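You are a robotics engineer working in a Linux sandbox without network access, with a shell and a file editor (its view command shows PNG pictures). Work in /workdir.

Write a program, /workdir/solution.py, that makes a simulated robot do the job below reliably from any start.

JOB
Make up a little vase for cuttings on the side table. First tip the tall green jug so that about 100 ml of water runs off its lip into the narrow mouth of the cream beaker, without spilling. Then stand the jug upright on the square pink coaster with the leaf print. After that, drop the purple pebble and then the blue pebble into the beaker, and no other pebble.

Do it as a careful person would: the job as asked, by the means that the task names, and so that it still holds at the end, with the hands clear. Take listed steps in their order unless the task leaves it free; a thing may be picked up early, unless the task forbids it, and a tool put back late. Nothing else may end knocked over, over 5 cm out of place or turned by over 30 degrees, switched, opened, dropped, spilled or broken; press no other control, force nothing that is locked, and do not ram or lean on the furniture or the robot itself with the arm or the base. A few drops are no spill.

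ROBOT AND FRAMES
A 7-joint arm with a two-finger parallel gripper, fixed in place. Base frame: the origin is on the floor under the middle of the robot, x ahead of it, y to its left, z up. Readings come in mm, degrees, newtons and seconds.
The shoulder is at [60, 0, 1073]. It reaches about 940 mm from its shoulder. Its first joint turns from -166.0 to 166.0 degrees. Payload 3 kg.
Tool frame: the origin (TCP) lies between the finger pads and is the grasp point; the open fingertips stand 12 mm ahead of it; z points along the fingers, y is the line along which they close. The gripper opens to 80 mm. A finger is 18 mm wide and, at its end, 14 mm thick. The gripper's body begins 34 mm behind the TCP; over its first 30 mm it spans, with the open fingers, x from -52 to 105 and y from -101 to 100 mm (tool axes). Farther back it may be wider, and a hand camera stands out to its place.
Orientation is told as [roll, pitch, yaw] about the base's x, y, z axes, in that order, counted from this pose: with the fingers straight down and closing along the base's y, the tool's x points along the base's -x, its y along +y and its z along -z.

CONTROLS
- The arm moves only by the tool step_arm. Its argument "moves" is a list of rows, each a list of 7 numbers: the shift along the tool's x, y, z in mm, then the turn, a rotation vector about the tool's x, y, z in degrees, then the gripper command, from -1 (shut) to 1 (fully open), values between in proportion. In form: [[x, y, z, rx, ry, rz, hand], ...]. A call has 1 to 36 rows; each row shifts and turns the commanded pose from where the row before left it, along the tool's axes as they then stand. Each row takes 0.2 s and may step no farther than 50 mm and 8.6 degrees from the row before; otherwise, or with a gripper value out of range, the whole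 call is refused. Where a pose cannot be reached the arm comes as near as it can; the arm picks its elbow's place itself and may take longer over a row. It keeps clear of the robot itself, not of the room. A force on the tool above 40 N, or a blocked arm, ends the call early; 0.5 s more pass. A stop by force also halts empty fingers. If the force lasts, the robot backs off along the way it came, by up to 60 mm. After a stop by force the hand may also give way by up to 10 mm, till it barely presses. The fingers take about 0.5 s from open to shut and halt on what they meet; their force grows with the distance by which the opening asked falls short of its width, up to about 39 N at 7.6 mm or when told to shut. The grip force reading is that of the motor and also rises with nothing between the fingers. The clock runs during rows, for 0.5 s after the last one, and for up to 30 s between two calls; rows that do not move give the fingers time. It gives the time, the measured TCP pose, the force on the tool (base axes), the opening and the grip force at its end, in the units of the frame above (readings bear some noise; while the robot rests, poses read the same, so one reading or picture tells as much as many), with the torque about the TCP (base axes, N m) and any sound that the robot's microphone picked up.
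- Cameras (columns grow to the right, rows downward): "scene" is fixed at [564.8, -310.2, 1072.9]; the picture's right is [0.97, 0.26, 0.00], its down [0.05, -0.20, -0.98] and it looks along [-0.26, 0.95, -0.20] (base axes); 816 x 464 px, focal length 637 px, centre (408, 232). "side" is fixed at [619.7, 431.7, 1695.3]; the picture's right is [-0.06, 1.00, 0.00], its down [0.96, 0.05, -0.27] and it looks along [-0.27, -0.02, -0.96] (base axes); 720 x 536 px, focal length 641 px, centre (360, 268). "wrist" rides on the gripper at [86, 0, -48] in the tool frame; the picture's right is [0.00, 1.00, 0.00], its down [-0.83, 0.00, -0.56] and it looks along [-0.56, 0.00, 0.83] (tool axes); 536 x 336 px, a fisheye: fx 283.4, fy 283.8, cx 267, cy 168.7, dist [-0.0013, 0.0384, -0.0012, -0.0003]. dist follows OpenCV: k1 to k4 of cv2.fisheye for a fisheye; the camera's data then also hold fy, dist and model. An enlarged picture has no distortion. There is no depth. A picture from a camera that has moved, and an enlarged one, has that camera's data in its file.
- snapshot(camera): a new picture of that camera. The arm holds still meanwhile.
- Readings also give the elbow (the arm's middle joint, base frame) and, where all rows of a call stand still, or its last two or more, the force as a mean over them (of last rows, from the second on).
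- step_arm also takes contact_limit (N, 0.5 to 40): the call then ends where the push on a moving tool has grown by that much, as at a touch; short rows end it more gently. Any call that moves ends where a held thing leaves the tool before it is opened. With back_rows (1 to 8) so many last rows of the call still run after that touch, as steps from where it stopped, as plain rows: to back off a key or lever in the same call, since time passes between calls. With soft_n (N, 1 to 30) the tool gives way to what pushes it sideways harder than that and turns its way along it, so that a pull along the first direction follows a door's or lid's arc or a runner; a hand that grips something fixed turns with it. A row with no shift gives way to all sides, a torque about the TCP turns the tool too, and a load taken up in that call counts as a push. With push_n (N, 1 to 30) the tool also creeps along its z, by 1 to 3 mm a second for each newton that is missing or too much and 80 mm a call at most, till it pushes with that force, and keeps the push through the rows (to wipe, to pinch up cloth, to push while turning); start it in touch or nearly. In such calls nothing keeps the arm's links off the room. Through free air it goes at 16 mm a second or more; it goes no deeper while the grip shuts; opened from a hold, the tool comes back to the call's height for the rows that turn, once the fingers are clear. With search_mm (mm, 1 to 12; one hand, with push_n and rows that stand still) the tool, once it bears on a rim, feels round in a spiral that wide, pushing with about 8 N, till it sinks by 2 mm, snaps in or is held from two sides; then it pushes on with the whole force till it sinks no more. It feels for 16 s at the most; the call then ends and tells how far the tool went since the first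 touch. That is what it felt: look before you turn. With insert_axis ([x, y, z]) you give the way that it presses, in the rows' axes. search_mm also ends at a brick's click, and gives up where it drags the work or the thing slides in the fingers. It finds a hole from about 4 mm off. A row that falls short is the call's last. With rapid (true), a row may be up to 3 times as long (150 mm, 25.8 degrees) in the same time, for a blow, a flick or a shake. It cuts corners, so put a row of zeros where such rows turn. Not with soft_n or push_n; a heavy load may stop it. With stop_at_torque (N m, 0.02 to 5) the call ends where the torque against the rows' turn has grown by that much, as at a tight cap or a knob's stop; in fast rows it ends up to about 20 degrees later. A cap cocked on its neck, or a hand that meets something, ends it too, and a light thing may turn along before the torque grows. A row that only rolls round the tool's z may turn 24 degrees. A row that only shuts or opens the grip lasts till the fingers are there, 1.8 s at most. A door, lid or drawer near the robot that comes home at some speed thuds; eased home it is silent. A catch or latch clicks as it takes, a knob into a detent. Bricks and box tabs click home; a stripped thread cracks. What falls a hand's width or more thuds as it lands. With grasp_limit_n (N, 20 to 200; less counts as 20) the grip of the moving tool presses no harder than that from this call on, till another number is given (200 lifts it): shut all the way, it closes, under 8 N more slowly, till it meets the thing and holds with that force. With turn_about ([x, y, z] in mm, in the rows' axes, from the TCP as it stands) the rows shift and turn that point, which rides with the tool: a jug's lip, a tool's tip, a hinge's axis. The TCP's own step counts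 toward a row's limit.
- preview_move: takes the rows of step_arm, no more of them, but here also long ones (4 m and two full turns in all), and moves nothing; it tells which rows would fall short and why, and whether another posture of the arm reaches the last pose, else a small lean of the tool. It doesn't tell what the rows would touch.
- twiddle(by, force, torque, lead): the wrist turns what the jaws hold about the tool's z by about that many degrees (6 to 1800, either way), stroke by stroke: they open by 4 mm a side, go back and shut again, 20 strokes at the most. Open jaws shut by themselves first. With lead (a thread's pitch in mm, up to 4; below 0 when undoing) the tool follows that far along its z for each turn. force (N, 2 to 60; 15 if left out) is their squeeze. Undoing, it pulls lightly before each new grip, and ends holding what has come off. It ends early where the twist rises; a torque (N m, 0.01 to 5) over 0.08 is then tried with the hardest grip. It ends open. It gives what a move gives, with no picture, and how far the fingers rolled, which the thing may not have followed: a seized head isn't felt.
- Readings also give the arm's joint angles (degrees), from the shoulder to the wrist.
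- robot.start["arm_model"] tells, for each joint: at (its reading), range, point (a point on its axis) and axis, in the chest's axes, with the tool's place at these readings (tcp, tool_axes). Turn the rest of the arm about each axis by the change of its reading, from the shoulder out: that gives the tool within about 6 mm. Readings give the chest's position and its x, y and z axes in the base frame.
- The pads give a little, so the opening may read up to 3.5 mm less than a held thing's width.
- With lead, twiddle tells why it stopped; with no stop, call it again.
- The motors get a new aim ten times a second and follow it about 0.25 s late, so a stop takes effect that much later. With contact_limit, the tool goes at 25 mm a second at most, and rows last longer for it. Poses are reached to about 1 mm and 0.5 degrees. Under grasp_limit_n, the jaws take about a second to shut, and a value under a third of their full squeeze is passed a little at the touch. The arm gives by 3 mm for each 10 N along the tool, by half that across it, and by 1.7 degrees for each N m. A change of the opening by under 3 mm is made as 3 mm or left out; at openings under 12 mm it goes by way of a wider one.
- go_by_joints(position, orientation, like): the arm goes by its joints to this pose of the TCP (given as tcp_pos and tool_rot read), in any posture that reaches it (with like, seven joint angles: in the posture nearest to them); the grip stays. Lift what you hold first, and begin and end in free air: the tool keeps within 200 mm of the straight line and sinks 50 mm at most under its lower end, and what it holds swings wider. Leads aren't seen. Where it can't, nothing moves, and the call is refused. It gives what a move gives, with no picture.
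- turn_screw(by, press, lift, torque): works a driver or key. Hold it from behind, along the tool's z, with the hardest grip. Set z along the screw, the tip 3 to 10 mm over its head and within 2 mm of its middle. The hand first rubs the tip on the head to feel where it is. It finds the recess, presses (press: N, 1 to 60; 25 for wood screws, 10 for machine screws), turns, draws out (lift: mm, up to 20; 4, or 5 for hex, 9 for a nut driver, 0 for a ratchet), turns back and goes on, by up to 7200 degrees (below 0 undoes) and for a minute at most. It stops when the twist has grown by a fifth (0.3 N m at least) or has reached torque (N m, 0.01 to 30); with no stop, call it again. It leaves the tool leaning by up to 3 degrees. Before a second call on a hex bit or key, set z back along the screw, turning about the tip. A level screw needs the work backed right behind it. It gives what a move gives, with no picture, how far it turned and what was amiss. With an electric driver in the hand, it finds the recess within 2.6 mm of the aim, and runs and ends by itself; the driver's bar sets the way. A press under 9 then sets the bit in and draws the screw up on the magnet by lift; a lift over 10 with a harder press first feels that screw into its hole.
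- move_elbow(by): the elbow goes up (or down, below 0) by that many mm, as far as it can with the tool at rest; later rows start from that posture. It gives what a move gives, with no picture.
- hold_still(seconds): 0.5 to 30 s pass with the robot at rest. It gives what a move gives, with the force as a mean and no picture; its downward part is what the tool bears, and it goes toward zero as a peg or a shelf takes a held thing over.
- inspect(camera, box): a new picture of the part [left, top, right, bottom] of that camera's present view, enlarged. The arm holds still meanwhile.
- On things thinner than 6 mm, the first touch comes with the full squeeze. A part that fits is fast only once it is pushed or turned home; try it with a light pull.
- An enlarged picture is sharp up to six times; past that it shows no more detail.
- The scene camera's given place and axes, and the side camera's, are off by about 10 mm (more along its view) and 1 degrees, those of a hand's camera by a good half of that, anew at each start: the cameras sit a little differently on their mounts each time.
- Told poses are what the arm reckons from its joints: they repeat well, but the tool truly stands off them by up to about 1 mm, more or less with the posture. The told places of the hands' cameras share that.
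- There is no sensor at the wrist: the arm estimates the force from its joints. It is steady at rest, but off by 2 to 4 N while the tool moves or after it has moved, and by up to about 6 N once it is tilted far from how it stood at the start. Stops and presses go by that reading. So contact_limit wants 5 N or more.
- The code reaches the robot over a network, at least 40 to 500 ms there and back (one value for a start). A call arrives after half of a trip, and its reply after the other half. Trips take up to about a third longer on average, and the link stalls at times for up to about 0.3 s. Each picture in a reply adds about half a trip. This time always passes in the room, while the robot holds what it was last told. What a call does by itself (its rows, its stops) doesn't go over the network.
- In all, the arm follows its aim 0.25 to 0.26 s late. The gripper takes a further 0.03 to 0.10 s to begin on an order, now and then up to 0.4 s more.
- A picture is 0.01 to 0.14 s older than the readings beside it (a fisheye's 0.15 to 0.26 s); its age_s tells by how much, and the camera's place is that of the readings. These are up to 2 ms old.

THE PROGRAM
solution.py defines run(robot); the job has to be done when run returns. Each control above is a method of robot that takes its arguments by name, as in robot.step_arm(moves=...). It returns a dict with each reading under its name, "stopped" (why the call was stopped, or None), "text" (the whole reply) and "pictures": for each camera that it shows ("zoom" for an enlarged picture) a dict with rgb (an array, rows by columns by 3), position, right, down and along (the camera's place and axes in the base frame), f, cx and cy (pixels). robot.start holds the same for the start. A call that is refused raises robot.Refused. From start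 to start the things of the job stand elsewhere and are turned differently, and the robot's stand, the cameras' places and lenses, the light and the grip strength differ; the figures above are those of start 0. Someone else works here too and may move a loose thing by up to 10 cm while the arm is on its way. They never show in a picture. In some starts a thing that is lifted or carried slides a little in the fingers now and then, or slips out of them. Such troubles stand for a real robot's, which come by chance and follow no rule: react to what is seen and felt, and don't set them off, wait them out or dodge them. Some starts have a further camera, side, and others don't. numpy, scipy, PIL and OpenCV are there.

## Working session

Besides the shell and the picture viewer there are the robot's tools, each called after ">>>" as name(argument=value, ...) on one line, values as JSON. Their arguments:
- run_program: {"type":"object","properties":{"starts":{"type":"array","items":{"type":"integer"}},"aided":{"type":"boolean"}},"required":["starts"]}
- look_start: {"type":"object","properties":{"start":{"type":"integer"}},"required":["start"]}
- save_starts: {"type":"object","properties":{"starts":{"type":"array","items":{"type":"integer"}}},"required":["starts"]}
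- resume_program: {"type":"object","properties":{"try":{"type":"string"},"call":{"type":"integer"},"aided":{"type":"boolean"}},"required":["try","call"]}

Start 0 reads:
time_s: 0.0
tcp_pos: [142.2, 520.7, 1105.9]
tool_rot: [0.1, 0.0, 0.0]
force: [0.0, 0.0, 0.0]
wrist_torque: [0.0, 0.0, 0.0]
opening: 80.0
gripper_force: 0.0
joint angles: [77.8, -5.0, 3.1, 119.2, 0.3, 65.7, 80.7]
elbow: [67.1, 54.1, 1394.9]
chest position: [-0.1, -0.2, 1073.0]
chest axes: [[1.0, 0.0, 0.0], [0.0, 1.0, 0.0], [0.0, 0.0, 1.0]]
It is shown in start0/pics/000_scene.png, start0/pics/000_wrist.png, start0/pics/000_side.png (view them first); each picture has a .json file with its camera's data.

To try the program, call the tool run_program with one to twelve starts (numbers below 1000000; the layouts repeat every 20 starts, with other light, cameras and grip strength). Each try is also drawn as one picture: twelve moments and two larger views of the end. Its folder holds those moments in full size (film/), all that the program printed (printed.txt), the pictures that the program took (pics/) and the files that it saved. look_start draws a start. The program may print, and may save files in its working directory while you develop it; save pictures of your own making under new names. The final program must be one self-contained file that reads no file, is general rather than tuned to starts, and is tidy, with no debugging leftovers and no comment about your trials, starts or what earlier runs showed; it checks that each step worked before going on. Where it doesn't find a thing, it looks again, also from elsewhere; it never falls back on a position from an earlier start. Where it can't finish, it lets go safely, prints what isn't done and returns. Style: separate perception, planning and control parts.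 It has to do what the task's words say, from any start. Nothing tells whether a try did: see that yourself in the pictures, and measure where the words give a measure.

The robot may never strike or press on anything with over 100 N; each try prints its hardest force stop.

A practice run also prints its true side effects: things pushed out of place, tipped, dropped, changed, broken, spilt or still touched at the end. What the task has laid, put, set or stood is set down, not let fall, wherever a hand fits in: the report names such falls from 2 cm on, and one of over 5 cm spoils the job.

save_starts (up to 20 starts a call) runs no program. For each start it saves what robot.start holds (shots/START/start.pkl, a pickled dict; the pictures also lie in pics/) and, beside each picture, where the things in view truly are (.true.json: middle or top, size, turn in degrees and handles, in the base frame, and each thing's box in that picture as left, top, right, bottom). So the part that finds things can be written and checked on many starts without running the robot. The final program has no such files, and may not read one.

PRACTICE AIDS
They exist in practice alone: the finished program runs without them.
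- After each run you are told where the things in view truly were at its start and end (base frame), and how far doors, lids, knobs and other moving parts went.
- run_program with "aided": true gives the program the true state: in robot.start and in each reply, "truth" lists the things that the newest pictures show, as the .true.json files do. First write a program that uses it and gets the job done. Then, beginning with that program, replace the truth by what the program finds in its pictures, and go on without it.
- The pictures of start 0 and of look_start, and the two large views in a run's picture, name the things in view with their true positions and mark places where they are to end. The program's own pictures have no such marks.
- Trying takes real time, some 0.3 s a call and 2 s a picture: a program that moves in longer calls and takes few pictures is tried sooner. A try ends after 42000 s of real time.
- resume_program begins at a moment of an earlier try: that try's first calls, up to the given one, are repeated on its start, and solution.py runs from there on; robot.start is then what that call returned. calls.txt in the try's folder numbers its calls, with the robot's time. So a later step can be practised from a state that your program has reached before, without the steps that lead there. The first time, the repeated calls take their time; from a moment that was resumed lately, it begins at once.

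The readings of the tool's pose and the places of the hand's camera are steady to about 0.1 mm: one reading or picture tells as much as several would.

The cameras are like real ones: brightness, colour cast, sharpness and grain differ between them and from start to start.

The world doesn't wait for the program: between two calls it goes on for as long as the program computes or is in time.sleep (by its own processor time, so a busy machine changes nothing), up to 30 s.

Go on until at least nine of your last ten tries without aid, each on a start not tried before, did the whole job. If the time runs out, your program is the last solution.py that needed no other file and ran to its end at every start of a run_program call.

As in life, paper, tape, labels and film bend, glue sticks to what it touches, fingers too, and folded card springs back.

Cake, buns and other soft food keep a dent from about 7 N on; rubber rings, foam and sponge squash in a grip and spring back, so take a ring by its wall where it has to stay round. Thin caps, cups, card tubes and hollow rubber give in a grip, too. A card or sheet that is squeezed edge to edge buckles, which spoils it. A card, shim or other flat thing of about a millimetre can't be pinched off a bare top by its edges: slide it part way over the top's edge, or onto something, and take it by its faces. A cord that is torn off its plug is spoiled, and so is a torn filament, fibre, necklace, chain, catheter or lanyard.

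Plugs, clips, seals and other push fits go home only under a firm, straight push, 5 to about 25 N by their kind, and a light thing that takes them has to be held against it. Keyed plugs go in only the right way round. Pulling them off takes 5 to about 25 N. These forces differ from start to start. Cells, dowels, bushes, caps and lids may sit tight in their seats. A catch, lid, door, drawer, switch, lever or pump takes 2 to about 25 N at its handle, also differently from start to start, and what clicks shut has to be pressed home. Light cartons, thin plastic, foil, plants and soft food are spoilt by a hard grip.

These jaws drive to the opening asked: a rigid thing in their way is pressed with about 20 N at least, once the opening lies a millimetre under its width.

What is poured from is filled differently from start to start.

```bash
cd /workdir; ls -laR . | head -50; for f in start0/pics/*.json; do echo $f; cat $f; echo; done; nproc; free -g; python3 -c "import cv2, scipy, numpy; print(cv2.__version__, scipy.__version__, numpy.__version__)"
```

```text
.:
total 16
drwxr-xr-x  4 agent agent 4096 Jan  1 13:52 .
drwxr-xr-x 22 root  root  4096 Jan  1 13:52 ..
drwxr-xr-x  2 agent agent 4096 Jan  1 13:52 pics
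drwxr-xr-x  3 agent agent 4096 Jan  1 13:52 start0

./pics:
total 8
drwxr-xr-x 2 agent agent 4096 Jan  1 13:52 .
drwxr-xr-x 4 agent agent 4096 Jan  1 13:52 ..

./start0:
total 12
drwxr-xr-x 3 agent agent 4096 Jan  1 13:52 .
drwxr-xr-x 4 agent agent 4096 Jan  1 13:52 ..
drwxr-xr-x 2 agent agent 4096 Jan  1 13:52 pics

./start0/pics:
total 1544
drwxr-xr-x 2 agent agent   4096 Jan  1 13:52 .
drwxr-xr-x 3 agent agent   4096 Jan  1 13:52 ..
-rw-r--r-- 1 agent agent    196 Jan  1  1970 000_scene.json
-rw-r--r-- 1 agent agent 526287 Jan  1  1970 000_scene.png
-rw-r--r-- 1 agent agent    194 Jan  1  1970 000_side.json
-rw-r--r-- 1 agent agent 761573 Jan  1  1970 000_side.png
-rw-r--r-- 1 agent agent    269 Jan  1  1970 000_wrist.json
-rw-r--r-- 1 agent agent 267902 Jan  1  1970 000_wrist.png
start0/pics/000_scene.json
{"position": [564.8, -310.2, 1072.9], "right": [0.9651, 0.2618, 0.0], "down": [0.0531, -0.1958, -0.9792], "along": [-0.2564, 0.9451, -0.2029], "f": 637.4, "cx": 408.0, "cy": 232.0, "age_s": 0.092}
start0/pics/000_side.json
{"position": [619.7, 431.7, 1695.3], "right": [-0.0553, 0.9985, 0.0], "down": [0.9608, 0.0533, -0.272], "along": [-0.2716, -0.0151, -0.9623], "f": 641.1, "cx": 360.0, "cy": 268.0, "age_s": 0.09}
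start0/pics/000_wrist.json
{"position": [55.5, 521.6, 1153.6], "right": [0.0005, 1.0, 0.0016], "down": [0.8271, -0.0013, 0.5621], "along": [0.5621, 0.0011, -0.8271], "f": 283.4, "cx": 267.0, "cy": 168.7, "fy": 283.8, "dist": [-0.0013, 0.0384, -0.0012, -0.0003], "model": "fisheye", "age_s": 0.23}
2
               total        used        free      shared  buff/cache   available
Mem:               3           0           3           0           0           3
Swap:              0           0           0
4.12.0 1.16.1 2.3.5
```

View /workdir/start0/pics/000_scene.png

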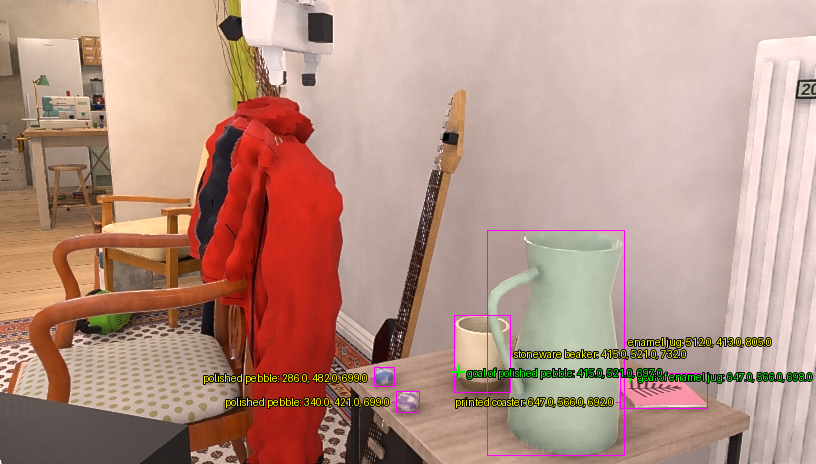

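View /workdir/start0/pics/000_wrist.png

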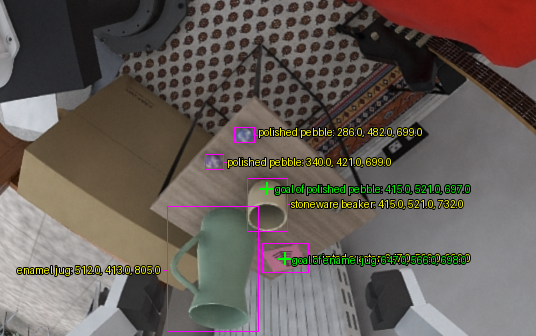

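View /workdir/start0/pics/000_side.png

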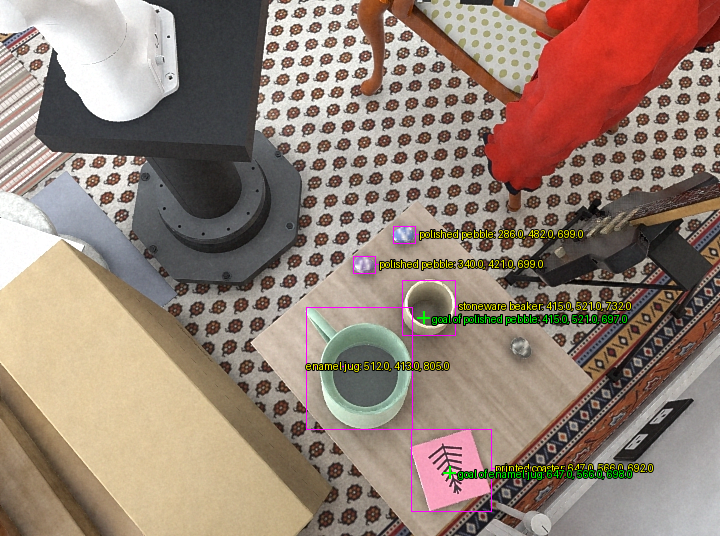

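>>> save_starts(starts=[0,1,2,3,4,5,6,7,8,9,10,11,12,13,14,15,16,17,18,19])

```text
shots/0: start.pkl, pics/000_scene.true.json, pics/000_wrist.true.json, pics/000_side.true.json
shots/1: start.pkl, pics/000_scene.true.json, pics/000_wrist.true.json, pics/000_side.true.json
shots/2: start.pkl, pics/000_scene.true.json, pics/000_wrist.true.json, pics/000_side.true.json
shots/3: start.pkl, pics/000_scene.true.json, pics/000_wrist.true.json, pics/000_side.true.json
shots/4: start.pkl, pics/000_scene.true.json, pics/000_wrist.true.json, pics/000_side.true.json
shots/5: start.pkl, pics/000_scene.true.json, pics/000_wrist.true.json, pics/000_side.true.json
shots/6: start.pkl, pics/000_scene.true.json, pics/000_wrist.true.json, pics/000_side.true.json
shots/7: start.pkl, pics/000_scene.true.json, pics/000_wrist.true.json, pics/000_side.true.json
shots/8: start.pkl, pics/000_scene.true.json, pics/000_wrist.true.json, pics/000_side.true.json
shots/9: start.pkl, pics/000_scene.true.json, pics/000_wrist.true.json, pics/000_side.true.json
shots/10: start.pkl, pics/000_scene.true.json, pics/000_wrist.true.json, pics/000_side.true.json
shots/11: start.pkl, pics/000_scene.true.json, pics/000_wrist.true.json, pics/000_side.true.json
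shots/12: start.pkl, pics/000_scene.true.json, pics/000_wrist.true.json, pics/000_side.true.json
shots/13: start.pkl, pics/000_scene.true.json, pics/000_wrist.true.json, pics/000_side.true.json
shots/14: start.pkl, pics/000_scene.true.json, pics/000_wrist.true.json, pics/000_side.true.json
shots/15: start.pkl, pics/000_scene.true.json, pics/000_wrist.true.json, pics/000_side.true.json
shots/16: start.pkl, pics/000_scene.true.json, pics/000_wrist.true.json, pics/000_side.true.json
shots/17: start.pkl, pics/000_scene.true.json, pics/000_wrist.true.json, pics/000_side.true.json
shots/18: start.pkl, pics/000_scene.true.json, pics/000_wrist.true.json, pics/000_side.true.json
shots/19: start.pkl, pics/000_scene.true.json, pics/000_wrist.true.json, pics/000_side.true.json
```

```bash
cd /workdir; ls shots/0 shots/0/pics; cat shots/0/pics/000_side.true.json; echo; python3 -c "
import pickle
s=pickle.load(open('shots/0/start.pkl','rb'))
for k,v in s.items():
    if k=='pictures':
        for c,p in v.items(): print(c,{a:(b if a!='rgb' else b.shape) for a,b in p.items()})
    else: print(k,v)
"
```

```text
shots/0:
pics
start.pkl

shots/0/pics:
000_scene.json
000_scene.png
000_scene.true.json
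000_side.json
000_side.png
000_side.true.json
000_wrist.json
000_wrist.png
000_wrist.true.json
{"time_s": 0.0, "things": [{"name": "enamel jug", "centre": [512.0, 413.0, 805.0], "size": [130.0, 183.0, 230.0], "yaw": 135.0, "tilt": 0, "foot_top_z": [690.0, 920.0], "box": [306, 307, 412, 429]}, {"name": "stoneware beaker", "centre": [415.0, 521.0, 732.0], "size": [76.0, 72.0, 85.0], "yaw": 84.0, "tilt": 0, "foot_top_z": [690.0, 775.0], "box": [402, 280, 455, 335]}, {"name": "printed coaster", "centre": [647.0, 566.0, 692.0], "size": [95.0, 95.0, 5.0], "yaw": -70.0, "tilt": 0, "foot_top_z": [690.0, 695.0], "box": [411, 429, 491, 511]}, {"name": "polished pebble", "centre": [340.0, 421.0, 699.0], "size": [36.0, 27.0, 19.0], "yaw": -94.0, "tilt": 0, "foot_top_z": [690.0, 709.0], "box": [353, 256, 375, 273]}, {"name": "polished pebble", "centre": [286.0, 482.0, 699.0], "size": [36.0, 27.0, 19.0], "yaw": 102.0, "tilt": 0, "foot_top_z": [690.0, 709.0], "box": [393, 226, 415, 243]}]}
stopped None
text time_s: 0.0
tcp_pos: [142.2, 520.7, 1105.9]
tool_rot: [0.1, 0.0, 0.0]
force: [0.0, 0.0, 0.0]
wrist_torque: [0.0, 0.0, 0.0]
opening: 80.0
gripper_force: 0.0
joint angles: [77.8, -5.0, 3.1, 119.2, 0.3, 65.7, 80.7]
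elbow: [67.1, 54.1, 1394.9]
chest position: [-0.1, -0.2, 1073.0]
chest axes: [[1.0, 0.0, 0.0], [0.0, 1.0, 0.0], [0.0, 0.0, 1.0]]
time_s 0.0
tcp_pos [142.2, 520.7, 1105.9]
tool_rot [0.1, 0.0, 0.0]
force [0.0, 0.0, 0.0]
wrist_torque [0.0, 0.0, 0.0]
opening 80.0
gripper_force 0.0
joint angles [77.8, -5.0, 3.1, 119.2, 0.3, 65.7, 80.7]
elbow [67.1, 54.1, 1394.9]
chest position [-0.1, -0.2, 1073.0]
chest axes [[1.0, 0.0, 0.0], [0.0, 1.0, 0.0], [0.0, 0.0, 1.0]]
scene {'position': array([ 564.8, -310.2, 1072.9]), 'right': array([0.9651, 0.2618, 0.    ]), 'down': array([ 0.0531, -0.1958, -0.9792]), 'along': array([-0.2564,  0.9451, -0.2029]), 'f': 637.4, 'cx': 408.0, 'cy': 232.0, 'age_s': 0.092, 'rgb': (464, 816, 3)}
wrist {'position': array([  55.5,  521.6, 1153.6]), 'right': array([5.0e-04, 1.0e+00, 1.6e-03]), 'down': array([ 0.8271, -0.0013,  0.5621]), 'along': array([ 0.5621,  0.0011, -0.8271]), 'f': 283.4, 'cx': 267.0, 'cy': 168.7, 'fy': 283.8, 'dist': array([-0.0013,  0.0384, -0.0012, -0.0003]), 'model': 'fisheye', 'age_s': 0.23, 'rgb': (336, 536, 3)}
side {'position': array([ 619.7,  431.7, 1695.3]), 'right': array([-0.0553,  0.9985,  0.    ]), 'down': array([ 0.9608,  0.0533, -0.272 ]), 'along': array([-0.2716, -0.0151, -0.9623]), 'f': 641.1, 'cx': 360.0, 'cy': 268.0, 'age_s': 0.09, 'rgb': (536, 720, 3)}
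arm_model {'at': [77.82, -4.99, 3.13, 119.17, 0.34, 65.72, 80.75], 'range': [[-164.0, 164.0], [-99.0, 99.0], [-164.0, 164.0], [6.0, 174.0], [-164.0, 164.0], [-33.0, 179.0], [-209.0, 119.0]], 'point': [[60.0, 0.0, 0.0], [60.0, 0.0, 0.0], [54.2, -26.9, 314.8], [67.1, 54.3, 322.0], [128.0, 433.5, 239.9], [128.0, 433.5, 239.9], [142.1, 520.6, 133.0]], 'axis': [[0.0, 0.0, 1.0], [-0.9775, 0.211, 0.0], [-0.0184, -0.0851, 0.9962], [-0.9875, 0.1576, -0.0047], [0.1457, 0.9005, -0.4097], [-0.9871, 0.16, 0.0007], [-0.0005, 0.0017, -1.0]], 'slides': [False, False, False, False, False, False, False], 'tcp': [142.0, 520.7, 33.0], 'tool_axes': [[-1.0, -0.0008, 0.0005], [-0.0008, 1.0, 0.0017], [-0.0005, 0.0017, -1.0]]}
```

```bash
cd /workdir; python3 -c "
import json,pickle,glob
for i in range(20):
    s=pickle.load(open(f'shots/{i}/start.pkl','rb'))
    print('---',i,s['tcp_pos'],s['tool_rot'],list(s['pictures']),s.get('chest position'), s.get('chest_position'))
    seen={}
    for f in sorted(glob.glob(f'shots/{i}/pics/*.true.json')):
        d=json.load(open(f))
        L=d if isinstance(d,list) else d.get('things',d)
        for t in L:
            t=dict(t); t.pop('box',None)
            seen[json.dumps(t)]=1
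    for k in seen: print('  ',k)
" | cut -c1-260 | head -150
```

```text
--- 0 [142.2, 520.7, 1105.9] [0.1, 0.0, 0.0] ['scene', 'wrist', 'side'] [-0.1, -0.2, 1073.0] None
   {"name": "enamel jug", "centre": [512.0, 413.0, 805.0], "size": [130.0, 183.0, 230.0], "yaw": 135.0, "tilt": 0, "foot_top_z": [690.0, 920.0]}
   {"name": "stoneware beaker", "centre": [415.0, 521.0, 732.0], "size": [76.0, 72.0, 85.0], "yaw": 84.0, "tilt": 0, "foot_top_z": [690.0, 775.0]}
   {"name": "printed coaster", "centre": [647.0, 566.0, 692.0], "size": [95.0, 95.0, 5.0], "yaw": -70.0, "tilt": 0, "foot_top_z": [690.0, 695.0]}
   {"name": "polished pebble", "centre": [340.0, 421.0, 699.0], "size": [36.0, 27.0, 19.0], "yaw": -94.0, "tilt": 0, "foot_top_z": [690.0, 709.0]}
   {"name": "polished pebble", "centre": [286.0, 482.0, 699.0], "size": [36.0, 27.0, 19.0], "yaw": 102.0, "tilt": 0, "foot_top_z": [690.0, 709.0]}
--- 1 [457.9, 28.6, 1035.3] [0.0, 0.0, 0.0] ['scene', 'wrist', 'side'] [-0.1, 0.1, 1073.2] None
   {"name": "enamel jug", "centre": [553.0, 356.0, 805.0], "size": [130.0, 183.0, 230.0], "yaw": 115.0, "tilt": 0, "foot_top_z": [690.0, 920.0]}
   {"name": "stoneware beaker", "centre": [458.0, 571.0, 732.0], "size": [76.0, 72.0, 85.0], "yaw": -119.0, "tilt": 0, "foot_top_z": [690.0, 775.0]}
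   {"name": "printed coaster", "centre": [608.0, 614.0, 692.0], "size": [95.0, 95.0, 5.0], "yaw": 57.0, "tilt": 0, "foot_top_z": [690.0, 695.0]}
   {"name": "polished pebble", "centre": [387.0, 375.0, 699.0], "size": [36.0, 27.0, 19.0], "yaw": -173.0, "tilt": 0, "foot_top_z": [690.0, 709.0]}
   {"name": "polished pebble", "centre": [450.0, 461.0, 699.0], "size": [36.0, 27.0, 19.0], "yaw": 169.0, "tilt": 0, "foot_top_z": [690.0, 709.0]}
--- 2 [459.2, 168.0, 1012.8] [0.0, 0.0, 0.0] ['scene', 'wrist', 'side'] [-0.1, -0.1, 1073.1] None
   {"name": "enamel jug", "centre": [546.0, 364.0, 805.0], "size": [130.0, 183.0, 230.0], "yaw": 135.0, "tilt": 0, "foot_top_z": [690.0, 920.0]}
   {"name": "stoneware beaker", "centre": [451.0, 487.0, 732.0], "size": [76.0, 72.0, 85.0], "yaw": 99.0, "tilt": 0, "foot_top_z": [690.0, 775.0]}
   {"name": "printed coaster", "centre": [657.0, 520.0, 692.0], "size": [95.0, 95.0, 5.0], "yaw": -28.0, "tilt": 0, "foot_top_z": [690.0, 695.0]}
   {"name": "polished pebble", "centre": [386.0, 407.0, 699.0], "size": [36.0, 27.0, 19.0], "yaw": -89.0, "tilt": 0, "foot_top_z": [690.0, 709.0]}
   {"name": "polished pebble", "centre": [352.0, 460.0, 699.0], "size": [36.0, 27.0, 19.0], "yaw": -138.0, "tilt": 0, "foot_top_z": [690.0, 709.0]}
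--- 3 [357.0, 328.3, 1085.2] [0.0, 0.0, 0.0] ['scene', 'wrist', 'side'] [0.1, 0.1, 1072.9] None
   {"name": "enamel jug", "centre": [693.0, -5.0, 805.0], "size": [130.0, 183.0, 230.0], "yaw": 90.0, "tilt": 0, "foot_top_z": [690.0, 920.0]}
   {"name": "stoneware beaker", "centre": [743.0, 200.0, 732.0], "size": [76.0, 72.0, 85.0], "yaw": -44.0, "tilt": 0, "foot_top_z": [690.0, 775.0]}
   {"name": "printed coaster", "centre": [887.0, 135.0, 692.0], "size": [95.0, 95.0, 5.0], "yaw": -87.0, "tilt": 0, "foot_top_z": [690.0, 695.0]}
   {"name": "polished pebble", "centre": [649.0, 95.0, 699.0], "size": [36.0, 27.0, 19.0], "yaw": -22.0, "tilt": 0, "foot_top_z": [690.0, 709.0]}
   {"name": "polished pebble", "centre": [640.0, 220.0, 699.0], "size": [36.0, 27.0, 19.0], "yaw": 23.0, "tilt": 0, "foot_top_z": [690.0, 709.0]}
--- 4 [479.5, 196.5, 1014.9] [0.0, -0.1, 0.2] ['scene', 'wrist', 'side'] [-0.1, -0.1, 1073.0] None
   {"name": "enamel jug", "centre": [468.0, 284.0, 805.0], "size": [130.0, 183.0, 230.0], "yaw": -41.0, "tilt": 0, "foot_top_z": [690.0, 920.0]}
   {"name": "stoneware beaker", "centre": [413.0, 498.0, 732.0], "size": [76.0, 72.0, 85.0], "yaw": -135.0, "tilt": 0, "foot_top_z": [690.0, 775.0]}
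   {"name": "printed coaster", "centre": [595.0, 468.0, 692.0], "size": [95.0, 95.0, 5.0], "yaw": 24.0, "tilt": 0, "foot_top_z": [690.0, 695.0]}
   {"name": "polished pebble", "centre": [393.0, 406.0, 699.0], "size": [36.0, 27.0, 19.0], "yaw": 7.0, "tilt": 0, "foot_top_z": [690.0, 709.0]}
   {"name": "polished pebble", "centre": [266.0, 361.0, 699.0], "size": [36.0, 27.0, 19.0], "yaw": 39.0, "tilt": 0, "foot_top_z": [690.0, 709.0]}
--- 5 [175.3, 377.2, 1047.1] [0.0, 0.0, 0.0] ['scene', 'wrist', 'side'] [-0.1, 0.0, 1072.9] None
   {"name": "enamel jug", "centre": [461.0, 220.0, 805.0], "size": [130.0, 183.0, 230.0], "yaw": 135.0, "tilt": 0, "foot_top_z": [690.0, 920.0]}
   {"name": "stoneware beaker", "centre": [358.0, 422.0, 732.0], "size": [76.0, 72.0, 85.0], "yaw": -144.0, "tilt": 0, "foot_top_z": [690.0, 775.0]}
   {"name": "printed coaster", "centre": [597.0, 334.0, 692.0], "size": [95.0, 95.0, 5.0], "yaw": 132.0, "tilt": 0, "foot_top_z": [690.0, 695.0]}
   {"name": "polished pebble", "centre": [417.0, 359.0, 699.0], "size": [36.0, 27.0, 19.0], "yaw": -55.0, "tilt": 0, "foot_top_z": [690.0, 709.0]}
   {"name": "polished pebble", "centre": [276.0, 284.0, 699.0], "size": [36.0, 27.0, 19.0], "yaw": 47.0, "tilt": 0, "foot_top_z": [690.0, 709.0]}
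   {"name": "polished pebble", "centre": [409.0, 479.0, 699.0], "size": [36.0, 27.0, 19.0], "yaw": -135.0, "tilt": 0, "foot_top_z": [690.0, 709.0]}
--- 6 [419.5, 269.6, 1067.1] [0.0, 0.0, 0.0] ['scene', 'wrist', 'side'] [-0.1, 0.1, 1073.1] None
   {"name": "enamel jug", "centre": [526.0, 425.0, 805.0], "size": [130.0, 183.0, 230.0], "yaw": -47.0, "tilt": 0, "foot_top_z": [690.0, 920.0]}
   {"name": "stoneware beaker", "centre": [344.0, 610.0, 732.0], "size": [76.0, 72.0, 85.0], "yaw": -142.0, "tilt": 0, "foot_top_z": [690.0, 775.0]}
   {"name": "printed coaster", "centre": [594.0, 675.0, 692.0], "size": [95.0, 95.0, 5.0], "yaw": -6.0, "tilt": 0, "foot_top_z": [690.0, 695.0]}
   {"name": "polished pebble", "centre": [462.0, 540.0, 699.0], "size": [36.0, 27.0, 19.0], "yaw": 3.0, "tilt": 0, "foot_top_z": [690.0, 709.0]}
   {"name": "polished pebble", "centre": [384.0, 529.0, 699.0], "size": [36.0, 27.0, 19.0], "yaw": 82.0, "tilt": 0, "foot_top_z": [690.0, 709.0]}
--- 7 [257.0, 409.6, 1037.7] [0.1, 0.0, 0.0] ['scene', 'wrist', 'side'] [-0.1, -0.1, 1073.1] None
   {"name": "enamel jug", "centre": [469.0, 195.0, 805.0], "size": [130.0, 183.0, 230.0], "yaw": -52.0, "tilt": 0, "foot_top_z": [690.0, 920.0]}
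   {"name": "stoneware beaker", "centre": [322.0, 418.0, 732.0], "size": [76.0, 72.0, 85.0], "yaw": 36.0, "tilt": 0, "foot_top_z": [690.0, 775.0]}
   {"name": "printed coaster", "centre": [537.0, 401.0, 692.0], "size": [95.0, 95.0, 5.0], "yaw": -101.0, "tilt": 0, "foot_top_z": [690.0, 695.0]}
   {"name": "polished pebble", "centre": [276.0, 241.0, 699.0], "size": [36.0, 27.0, 19.0], "yaw": 160.0, "tilt": 0, "foot_top_z": [690.0, 709.0]}
   {"name": "polished pebble", "centre": [325.0, 291.0, 699.0], "size": [36.0, 27.0, 19.0], "yaw": -14.0, "tilt": 0, "foot_top_z": [690.0, 709.0]}
   {"name": "polished pebble", "centre": [392.0, 463.0, 699.0], "size": [36.0, 27.0, 19.0], "yaw": -135.0, "tilt": 0, "foot_top_z": [690.0, 709.0]}
--- 8 [47.9, 427.6, 1052.5] [0.0, 0.0, 0.0] ['scene', 'wrist', 'side'] [-0.0, 0.2, 1073.1] None
   {"name": "enamel jug", "centre": [644.0, 404.0, 805.0], "size": [130.0, 183.0, 230.0], "yaw": 135.0, "tilt": 0, "foot_top_z": [690.0, 920.0]}
   {"name": "stoneware beaker", "centre": [475.0, 543.0, 732.0], "size": [76.0, 72.0, 85.0], "yaw": -115.0, "tilt": 0, "foot_top_z": [690.0, 775.0]}
   {"name": "printed coaster", "centre": [739.0, 534.0, 692.0], "size": [95.0, 95.0, 5.0], "yaw": 142.0, "tilt": 0, "foot_top_z": [690.0, 695.0]}
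   {"name": "polished pebble", "centre": [577.0, 478.0, 699.0], "size": [36.0, 27.0, 19.0], "yaw": -65.0, "tilt": 0, "foot_top_z": [690.0, 709.0]}
   {"name": "polished pebble", "centre": [484.0, 400.0, 699.0], "size": [36.0, 27.0, 19.0], "yaw": -2.0, "tilt": 0, "foot_top_z": [690.0, 709.0]}
--- 9 [345.7, 379.4, 1059.3] [0.0, 0.0, 0.0] ['scene', 'wrist', 'side'] [-0.2, 0.2, 1072.9] None
   {"name": "enamel jug", "centre": [594.0, 283.0, 805.0], "size": [130.0, 183.0, 230.0], "yaw": 135.0, "tilt": 0, "foot_top_z": [690.0, 920.0]}
   {"name": "stoneware beaker", "centre": [471.0, 505.0, 732.0], "size": [76.0, 72.0, 85.0], "yaw": -134.0, "tilt": 0, "foot_top_z": [690.0, 775.0]}
   {"name": "printed coaster", "centre": [667.0, 480.0, 692.0], "size": [95.0, 95.0, 5.0], "yaw": 153.0, "tilt": 0, "foot_top_z": [690.0, 695.0]}
   {"name": "polished pebble", "centre": [503.0, 342.0, 699.0], "size": [36.0, 27.0, 19.0], "yaw": -124.0, "tilt": 0, "foot_top_z": [690.0, 709.0]}
   {"name": "polished pebble", "centre": [377.0, 388.0, 699.0], "size": [36.0, 27.0, 19.0], "yaw": 22.0, "tilt": 0, "foot_top_z": [690.0, 709.0]}
   {"name": "polished pebble", "centre": [542.0, 542.0, 699.0], "size": [36.0, 27.0, 19.0], "yaw": -135.0, "tilt": 0, "foot_top_z": [690.0, 709.0]}
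--- 10 [484.8, 5.1, 1010.5] [0.2, 0.0, -0.1] ['scene', 'wrist', 'side'] [-0.1, 0.2, 1072.9] None
   {"name": "enamel jug", "centre": [495.0, 254.0, 805.0], "size": [130.0, 183.0, 230.0], "yaw": 135.0, "tilt": 0, "foot_top_z": [690.0, 920.0]}
   {"name": "stoneware beaker", "centre": [366.0, 310.0, 732.0], "size": [76.0, 72.0, 85.0], "yaw": -39.0, "tilt": 0, "foot_top_z": [690.0, 775.0]}
   {"name": "printed coaster", "centre": [665.0, 375.0, 692.0], "size": [95.0, 95.0, 5.0], "yaw": -6.0, "tilt": 0, "foot_top_z": [690.0, 695.0]}
   {"name": "polished pebble", "centre": [419.0, 148.0, 699.0], "size": [36.0, 27.0, 19.0], "yaw": -76.0, "tilt": 0, "foot_top_z": [690.0, 709.0]}
   {"name": "polished pebble", "centre": [246.0, 327.0, 699.0], "size": [36.0, 27.0, 19.0], "yaw": -93.0, "tilt": 0, "foot_top_z": [690.0, 709.0]}
--- 11 [351.7, 334.7, 1056.3] [0.0, 0.0, 0.0] ['scene', 'wrist', 'side'] [0.0, -0.1, 1072.9] None
   {"name": "enamel jug", "centre": [511.0, 386.0, 805.0], "size": [130.0, 183.0, 230.0], "yaw": -131.0, "tilt": 0, "foot_top_z": [690.0, 920.0]}
   {"name": "stoneware beaker", "centre": [399.0, 522.0, 732.0], "size": [76.0, 72.0, 85.0], "yaw": -167.0, "tilt": 0, "foot_top_z": [690.0, 775.0]}
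   {"name": "printed coaster", "centre": [618.0, 570.0, 692.0], "size": [95.0, 95.0, 5.0], "yaw": -70.0, "tilt": 0, "foot_top_z": [690.0, 695.0]}
   {"name": "polished pebble", "centre": [478.0, 580.0, 699.0], "size": [36.0, 27.0, 19.0], "yaw": -137.0, "tilt": 0, "foot_top_z": [690.0, 709.0]}
   {"name": "polished pebble", "centre": [310.0, 435.0, 699.0], "size": [36.0, 27.0, 19.0], "yaw": 71.0, "tilt": 0, "foot_top_z": [690.0, 709.0]}
--- 12 [329.3, 424.1, 1117.2] [0.2, 0.2, 0.0] ['scene', 'wrist', 'side'] [0.1, -0.1, 1072.9] None
   {"name": "enamel jug", "centre": [625.0, 455.0, 805.0], "size": [130.0, 183.0, 230.0], "yaw": 135.0, "tilt": 0, "foot_top_z": [690.0, 920.0]}
   {"name": "stoneware beaker", "centre": [415.0, 571.0, 732.0], "size": [76.0, 72.0, 85.0], "yaw": -165.0, "tilt": 0, "foot_top_z": [690.0, 775.0]}
   {"name": "printed coaster", "centre": [701.0, 600.0, 692.0], "size": [95.0, 95.0, 5.0], "yaw": 51.0, "tilt": 0, "foot_top_z": [690.0, 695.0]}
   {"name": "polished pebble", "centre": [520.0, 658.0, 699.0], "size": [36.0, 27.0, 19.0], "yaw": 49.0, "tilt": 0, "foot_top_z": [690.0, 709.0]}
   {"name": "polished pebble", "centre": [555.0, 548.0, 699.0], "size": [36.0, 27.0, 19.0], "yaw": 15.0, "tilt": 0, "foot_top_z": [690.0, 709.0]}
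--- 13 [111.5, 407.1, 1088.1] [0.0, 0.0, 0.0] ['scene', 'wrist', 'side'] [-0.1, 0.1, 1073.1] None
   {"name": "enamel jug", "centre": [674.0, 271.0, 805.0], "size": [130.0, 183.0, 230.0], "yaw": -40.0, "tilt": 0, "foot_top_z": [690.0, 920.0]}
   {"name": "stoneware beaker", "centre": [496.0, 408.0, 732.0], "size": [76.0, 72.0, 85.0], "yaw": -67.0, "tilt": 0, "foot_top_z": [690.0, 775.0]}
   {"name": "printed coaster", "centre": [731.0, 529.0, 692.0], "size": [95.0, 95.0, 5.0], "yaw": 141.0, "tilt": 0, "foot_top_z": [690.0, 695.0]}
   {"name": "polished pebble", "centre": [530.0, 289.0, 699.0], "size": [36.0, 27.0, 19.0], "yaw": -83.0, "tilt": 0, "foot_top_z": [690.0, 709.0]}
   {"name": "polished pebble", "centre": [595.0, 396.0, 699.0], "size": [36.0, 27.0, 19.0], "yaw": -140.0, "tilt": 0, "foot_top_z": [690.0, 709.0]}
--- 14 [6.7, 409.6, 1099.5] [0.0, 0.0, 0.0] ['scene', 'wrist', 'side'] [-0.0, -0.1, 1073.0] None
   {"name": "enamel jug", "centre": [532.0, 436.0, 805.0], "size": [130.0, 183.0, 230.0], "yaw": -45.0, "tilt": 0, "foot_top_z": [690.0, 920.0]}
   {"name": "stoneware beaker", "centre": [455.0, 583.0, 732.0], "size": [76.0, 72.0, 85.0], "yaw": -3.0, "tilt": 0, "foot_top_z": [690.0, 775.0]}
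   {"name": "printed coaster", "centre": [698.0, 593.0, 692.0], "size": [95.0, 95.0, 5.0], "yaw": -133.0, "tilt": 0, "foot_top_z": [690.0, 695.0]}
   {"name": "polished pebble", "centre": [365.0, 447.0, 699.0], "size": [36.0, 27.0, 19.0], "yaw": 32.0, "tilt": 0, "foot_top_z": [690.0, 709.0]}
   {"name": "polished pebble", "centre": [324.0, 585.0, 699.0], "size": [36.0, 27.0, 19.0], "yaw": 119.0, "tilt": 0, "foot_top_z": [690.0, 709.0]}
--- 15 [374.8, 337.8, 1052.7] [0.0, 0.0, 0.0] ['scene', 'wrist', 'side'] [-0.0, 0.0, 1073.1] None
   {"name": "enamel jug", "centre": [509.0, 268.0, 805.0], "size": [130.0, 183.0, 230.0], "yaw": 135.0, "tilt": 0, "foot_top_z": [690.0, 920.0]}
   {"name": "stoneware beaker", "centre": [445.0, 385.0, 732.0], "size": [76.0, 72.0, 85.0], "yaw": 125.0, "tilt": 0, "foot_top_z": [690.0, 775.0]}
   {"name": "printed coaster", "centre": [656.0, 365.0, 692.0], "size": [95.0, 95.0, 5.0], "yaw": -130.0, "tilt": 0, "foot_top_z": [690.0, 695.0]}
   {"name": "polished pebble", "centre": [354.0, 344.0, 699.0], "size": [36.0, 27.0, 19.0], "yaw": -15.0, "tilt": 0, "foot_top_z": [690.0, 709.0]}
   {"name": "polished pebble", "centre": [301.0, 402.0, 699.0], "size": [36.0, 27.0, 19.0], "yaw": -56.0, "tilt": 0, "foot_top_z": [690.0, 709.0]}
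   {"name": "polished pebble", "centre": [457.0, 527.0, 699.0], "size": [36.0, 27.0, 19.0], "yaw": -135.0, "tilt": 0, "foot_top_z": [690.0, 709.0]}
--- 16 [433.4, 218.3, 1043.4] [0.0, 0.0, 0.0] ['scene', 'wrist', 'side'] [-0.2, 0.0, 1073.1] None
   {"name": "enamel jug", "centre": [600.0, 268.0, 805.0], "size": [130.0, 183.0, 230.0], "yaw": -28.0, "tilt": 0, "foot_top_z": [690.0, 920.0]}
   {"name": "stoneware beaker", "centre": [475.0, 475.0, 732.0], "size": [76.0, 72.0, 85.0], "yaw": -136.0, "tilt": 0, "foot_top_z": [690.0, 775.0]}
   {"name": "printed coaster", "centre": [731.0, 480.0, 692.0], "size": [95.0, 95.0, 5.0], "yaw": -179.0, "tilt": 0, "foot_top_z": [690.0, 695.0]}
   {"name": "polished pebble", "centre": [573.0, 422.0, 699.0], "size": [36.0, 27.0, 19.0], "yaw": 61.0, "tilt": 0, "foot_top_z": [690.0, 709.0]}
   {"name": "polished pebble", "centre": [368.0, 397.0, 699.0], "size": [36.0, 27.0, 19.0], "yaw": -68.0, "tilt": 0, "foot_top_z": [690.0, 709.0]}
--- 17 [377.9, 203.9, 1071.7] [0.1, 0.2, -0.1] ['scene', 'wrist', 'side'] [-0.1, -0.0, 1072.9] None
   {"name": "enamel jug", "centre": [533.0, 363.0, 805.0], "size": [130.0, 183.0, 230.0], "yaw": 135.0, "tilt": 0, "foot_top_z": [690.0, 921.0]}
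   {"name": "stoneware beaker", "centre": [383.0, 545.0, 733.0], "size": [76.0, 72.0, 85.0], "yaw": 52.0, "tilt": 0, "foot_top_z": [690.0, 775.0]}
   {"name": "printed coaster", "centre": [660.0, 494.0, 693.0], "size": [95.0, 95.0, 5.0], "yaw": 90.0, "tilt": 0, "foot_top_z": [690.0, 695.0]}
   {"name": "polished pebble", "centre": [385.0, 427.0, 699.0], "size": [36.0, 27.0, 19.0], "yaw": -26.0, "tilt": 0, "foot_top_z": [690.0, 709.0]}
   {"name": "polished pebble", "centre": [438.0, 452.0, 700.0], "size": [36.0, 27.0, 19.0], "yaw": -58.0, "tilt": 0, "foot_top_z": [690.0, 709.0]}
--- 18 [478.7, 280.2, 1029.8] [0.0, -0.1, 0.2] ['scene', 'wrist', 'side'] [0.0, -0.1, 1073.0] None
   {"name": "enamel jug", "centre": [509.0, 330.0, 805.0], "size": [130.0, 183.0, 230.0], "yaw": -133.0, "tilt": 0, "foot_top_z": [690.0, 920.0]}
   {"name": "stoneware beaker", "centre": [464.0, 509.0, 732.0], "size": [76.0, 72.0, 85.0], "yaw": -50.0, "tilt": 0, "foot_top_z": [690.0, 775.0]}
   {"name": "printed coaster", "centre": [614.0, 504.0, 692.0], "size": [95.0, 95.0, 5.0], "yaw": 42.0, "tilt": 0, "foot_top_z": [690.0, 695.0]}
   {"name": "polished pebble", "centre": [363.0, 403.0, 699.0], "size": [36.0, 27.0, 19.0], "yaw": -172.0, "tilt": 0, "foot_top_z": [690.0, 709.0]}
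   {"name": "polished pebble", "centre": [288.0, 435.0, 699.0], "size": [36.0, 27.0, 19.0], "yaw": -94.0, "tilt": 0, "foot_top_z": [690.0, 709.0]}
--- 19 [105.1, 530.4, 1080.4] [0.2, 0.1, 0.1] ['scene', 'wrist', 'side'] [-0.0, -0.1, 1073.0] None
   {"name": "enamel jug", "centre": [532.0, 382.0, 805.0], "size": [130.0, 183.0, 230.0], "yaw": -38.0, "tilt": 0, "foot_top_z": [690.0, 920.0]}
   {"name": "stoneware beaker", "centre": [438.0, 528.0, 732.0], "size": [76.0, 72.0, 85.0], "yaw": -150.0, "tilt": 0, "foot_top_z": [690.0, 775.0]}
   {"name": "printed coaster", "centre": [602.0, 608.0, 692.0], "size": [95.0, 95.0, 5.0], "yaw": -16.0, "tilt": 0, "foot_top_z": [690.0, 695.0]}
   {"name": "polished pebble", "centre": [293.0, 544.0, 699.0], "size": [36.0, 27.0, 19.0], "yaw": -109.0, "tilt": 0, "foot_top_z": [690.0, 709.0]}
   {"name": "polished pebble", "centre": [324.0, 424.0, 699.0], "size": [36.0, 27.0, 19.0], "yaw": 173.0, "tilt": 0, "foot_top_z": [690.0, 709.0]}
```

```bash
cd /workdir; mkdir -p dev tmp; cat > dev/mont.py <<'E'
import sys,cv2,numpy as np
def mont(files,cols,out,scale=1.0,labels=None):
    ims=[cv2.imread(f) if isinstance(f,str) else f for f in files]
    ims=[cv2.resize(i,None,fx=scale,fy=scale,interpolation=cv2.INTER_AREA if scale<1 else cv2.INTER_CUBIC) for i in ims]
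    h=max(i.shape[0] for i in ims); w=max(i.shape[1] for i in ims)
    rows=(len(ims)+cols-1)//cols
    M=np.zeros((rows*h,cols*w,3),np.uint8)
    for k,i in enumerate(ims):
        r,c=divmod(k,cols); i=i.copy()
        cv2.putText(i,str(labels[k] if labels else k),(4,18),0,0.6,(0,255,255),2)
        M[r*h:r*h+i.shape[0],c*w:c*w+i.shape[1]]=i
    cv2.imwrite(out,M)
if __name__=='__main__':
    out,cols,scale=sys.argv[1],int(sys.argv[2]),float(sys.argv[3])
    mont(sys.argv[4:],cols,out,scale,[f.split('/')[-1][:14] if 'shots' not in f else f.split('/')[1] for f in sys.argv[4:]])
E
for c in side scene wrist; do python3 dev/mont.py tmp/m_$c.png 4 $([ $c = wrist ] && echo 0.9 || echo 0.6) $(for i in $(seq 0 19); do echo shots/$i/pics/000_$c.png; done); done
python3 -c "
import pickle
for i in range(20):
    s=pickle.load(open(f'shots/{i}/start.pkl','rb'))
    print(i,[(c,p['position'].round(),p['along'].round(2),p['f'],p['rgb'].shape[:2]) for c,p in s['pictures'].items()], s['arm_model']['point'][0])
"
```

```text
0 [('scene', array([ 565., -310., 1073.]), array([-0.26,  0.95, -0.2 ]), 637.4, (464, 816)), ('wrist', array([  56.,  522., 1154.]), array([ 0.56,  0.  , -0.83]), 283.4, (336, 536)), ('side', array([ 620.,  432., 1695.]), array([-0.27, -0.02, -0.96]), 641.1, (536, 720))] [60.0, 0.0, 0.0]
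1 [('scene', array([-252.,  708., 1122.]), array([ 0.87, -0.41, -0.26]), 637.4, (464, 816)), ('wrist', array([ 373.,   29., 1082.]), array([ 0.56, -0.  , -0.83]), 283.4, (336, 536)), ('side', array([ 777.,  261., 1698.]), array([-0.43,  0.11, -0.9 ]), 675.8, (536, 720))] [60.0, 0.0, 0.0]
2 [('scene', array([-169.,  748., 1225.]), array([ 0.76, -0.49, -0.42]), 633.0, (464, 816)), ('wrist', array([ 373.,  167., 1060.]), array([ 0.56,  0.  , -0.83]), 283.4, (336, 536)), ('side', array([ 523.,  382., 1704.]), array([-0.11, -0.02, -0.99]), 599.2, (536, 720))] [60.0, 0.0, 0.0]
3 [('scene', array([1052.,  842., 1030.]), array([-0.54, -0.82, -0.16]), 625.7, (464, 816)), ('wrist', array([ 270.,  328., 1133.]), array([ 0.56,  0.  , -0.83]), 283.4, (336, 536)), ('side', array([ 552.,   78., 1731.]), array([ 0.12,  0.05, -0.99]), 653.5, (536, 720))] [60.0, 0.0, 0.0]
4 [('scene', array([-203.,  829., 1117.]), array([ 0.7 , -0.66, -0.27]), 637.4, (464, 816)), ('wrist', array([ 395.,  196., 1062.]), array([ 0.56,  0.  , -0.83]), 283.4, (336, 536)), ('side', array([ 209.,  508., 1678.]), array([ 0.19, -0.23, -0.95]), 728.1, (536, 720))] [60.0, 0.0, 0.0]
5 [('scene', array([ 383., 1037., 1128.]), array([-0.01, -0.95, -0.3 ]), 613.4, (464, 816)), ('wrist', array([  89.,  378., 1095.]), array([ 0.56, -0.  , -0.83]), 283.4, (336, 536)), ('side', array([ 438.,  210., 1700.]), array([-0.12,  0.06, -0.99]), 736.3, (536, 720))] [60.0, 0.0, 0.0]
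6 [('scene', array([-284.,  685., 1174.]), array([ 0.9 , -0.27, -0.35]), 637.4, (464, 816)), ('wrist', array([ 332.,  269., 1115.]), array([ 0.56,  0.  , -0.83]), 283.4, (336, 536)), ('side', array([ 448.,  600., 1704.]), array([-0.06, -0.13, -0.99]), 583.2, (536, 720))] [60.0, 0.0, 0.0]
7 [('scene', array([ 529., -479., 1240.]), array([-0.25,  0.9 , -0.37]), 637.4, (464, 816)), ('wrist', array([ 172.,  410., 1085.]), array([ 0.56,  0.  , -0.83]), 283.4, (336, 536)), ('side', array([ 428.,  -98., 2019.]), array([-0.1 ,  0.31, -0.94]), 736.3, (536, 720))] [60.0, 0.0, 0.0]
8 [('scene', array([ 601., -329., 1185.]), array([-0.22,  0.92, -0.32]), 637.4, (464, 816)), ('wrist', array([ -35.,  427., 1097.]), array([ 0.56,  0.  , -0.83]), 283.4, (336, 536)), ('side', array([ 464.,  641., 1750.]), array([ 0.06, -0.24, -0.97]), 736.3, (536, 720))] [60.0, 0.0, 0.0]
9 [('scene', array([-246.,  394., 1206.]), array([ 0.92, -0.08, -0.39]), 625.1, (464, 816)), ('wrist', array([ 259.,  380., 1107.]), array([ 0.56, -0.  , -0.83]), 283.4, (336, 536)), ('side', array([ 391.,  132., 1675.]), array([ 0.05,  0.3 , -0.95]), 722.9, (536, 720))] [60.0, 0.0, 0.0]
10 [('scene', array([-316.,  609., 1039.]), array([ 0.86, -0.48, -0.19]), 588.5, (464, 816)), ('wrist', array([ 400.,    5., 1058.]), array([ 0.56, -0.  , -0.83]), 283.4, (336, 536)), ('side', array([ 738.,  220., 2043.]), array([-0.31,  0.01, -0.95]), 736.3, (536, 720))] [60.0, 0.0, 0.0]
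11 [('scene', array([  99., 1098., 1177.]), array([ 0.38, -0.85, -0.36]), 636.2, (464, 816)), ('wrist', array([ 265.,  334., 1103.]), array([ 0.56,  0.  , -0.83]), 283.4, (336, 536)), ('side', array([ 314.,  532., 1708.]), array([ 0.17, -0.13, -0.98]), 736.3, (536, 720))] [60.0, 0.0, 0.0]
12 [('scene', array([  67., 1091., 1122.]), array([ 0.53, -0.79, -0.3 ]), 597.0, (464, 816)), ('wrist', array([ 244.,  423., 1165.]), array([ 0.56,  0.  , -0.83]), 283.4, (336, 536)), ('side', array([ 634.,  691., 1648.]), array([-0.16, -0.25, -0.95]), 643.3, (536, 720))] [60.0, 0.0, 0.0]
13 [('scene', array([-142.,  906., 1185.]), array([ 0.71, -0.64, -0.29]), 637.4, (464, 816)), ('wrist', array([  28.,  406., 1131.]), array([ 0.56,  0.  , -0.83]), 283.4, (336, 536)), ('side', array([ 505.,   56., 1706.]), array([-0.11,  0.34, -0.94]), 606.8, (536, 720))] [60.0, 0.0, 0.0]
14 [('scene', array([ 468., -318., 1209.]), array([-0.15,  0.93, -0.34]), 637.4, (464, 816)), ('wrist', array([ -79.,  410., 1147.]), array([ 0.56, -0.  , -0.83]), 283.4, (336, 536)), ('side', array([ 438.,  570., 1778.]), array([ 0.02, -0.16, -0.99]), 736.3, (536, 720))] [60.0, 0.0, 0.0]
15 [('scene', array([ 148.,  980., 1204.]), array([ 0.29, -0.87, -0.4 ]), 615.7, (464, 816)), ('wrist', array([ 289.,  336., 1100.]), array([ 0.56, -0.  , -0.83]), 283.4, (336, 536)), ('side', array([ 613.,  386., 1664.]), array([-0.2 , -0.1 , -0.97]), 728.2, (536, 720))] [60.0, 0.0, 0.0]
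16 [('scene', array([ 126.,  973., 1225.]), array([ 0.43, -0.8 , -0.42]), 637.4, (464, 816)), ('wrist', array([ 347.,  219., 1091.]), array([ 0.56,  0.  , -0.83]), 283.4, (336, 536)), ('side', array([ 671.,  197., 1702.]), array([-0.2 ,  0.19, -0.96]), 736.3, (536, 720))] [60.0, 0.0, 0.0]
17 [('scene', array([-276.,  676., 1124.]), array([ 0.88, -0.39, -0.27]), 637.4, (464, 816)), ('wrist', array([ 293.,  203., 1119.]), array([ 0.56,  0.  , -0.83]), 283.4, (336, 536)), ('side', array([ 269.,  542., 1670.]), array([ 0.19, -0.18, -0.96]), 736.3, (536, 720))] [60.0, 0.0, 0.0]
18 [('scene', array([ 239., 1099., 1132.]), array([ 0.2 , -0.93, -0.32]), 583.5, (464, 816)), ('wrist', array([ 393.,  280., 1077.]), array([ 0.56,  0.  , -0.83]), 283.4, (336, 536)), ('side', array([ 246.,  578., 1654.]), array([ 0.18, -0.26, -0.95]), 724.0, (536, 720))] [60.0, 0.0, 0.0]
19 [('scene', array([-411.,  552., 1104.]), array([ 0.94, -0.18, -0.28]), 637.4, (464, 816)), ('wrist', array([  19.,  530., 1128.]), array([ 0.56,  0.  , -0.83]), 283.4, (336, 536)), ('side', array([ 278.,  436., 1723.]), array([ 0.14, -0.06, -0.99]), 715.6, (536, 720))] [60.0, 0.0, 0.0]
```

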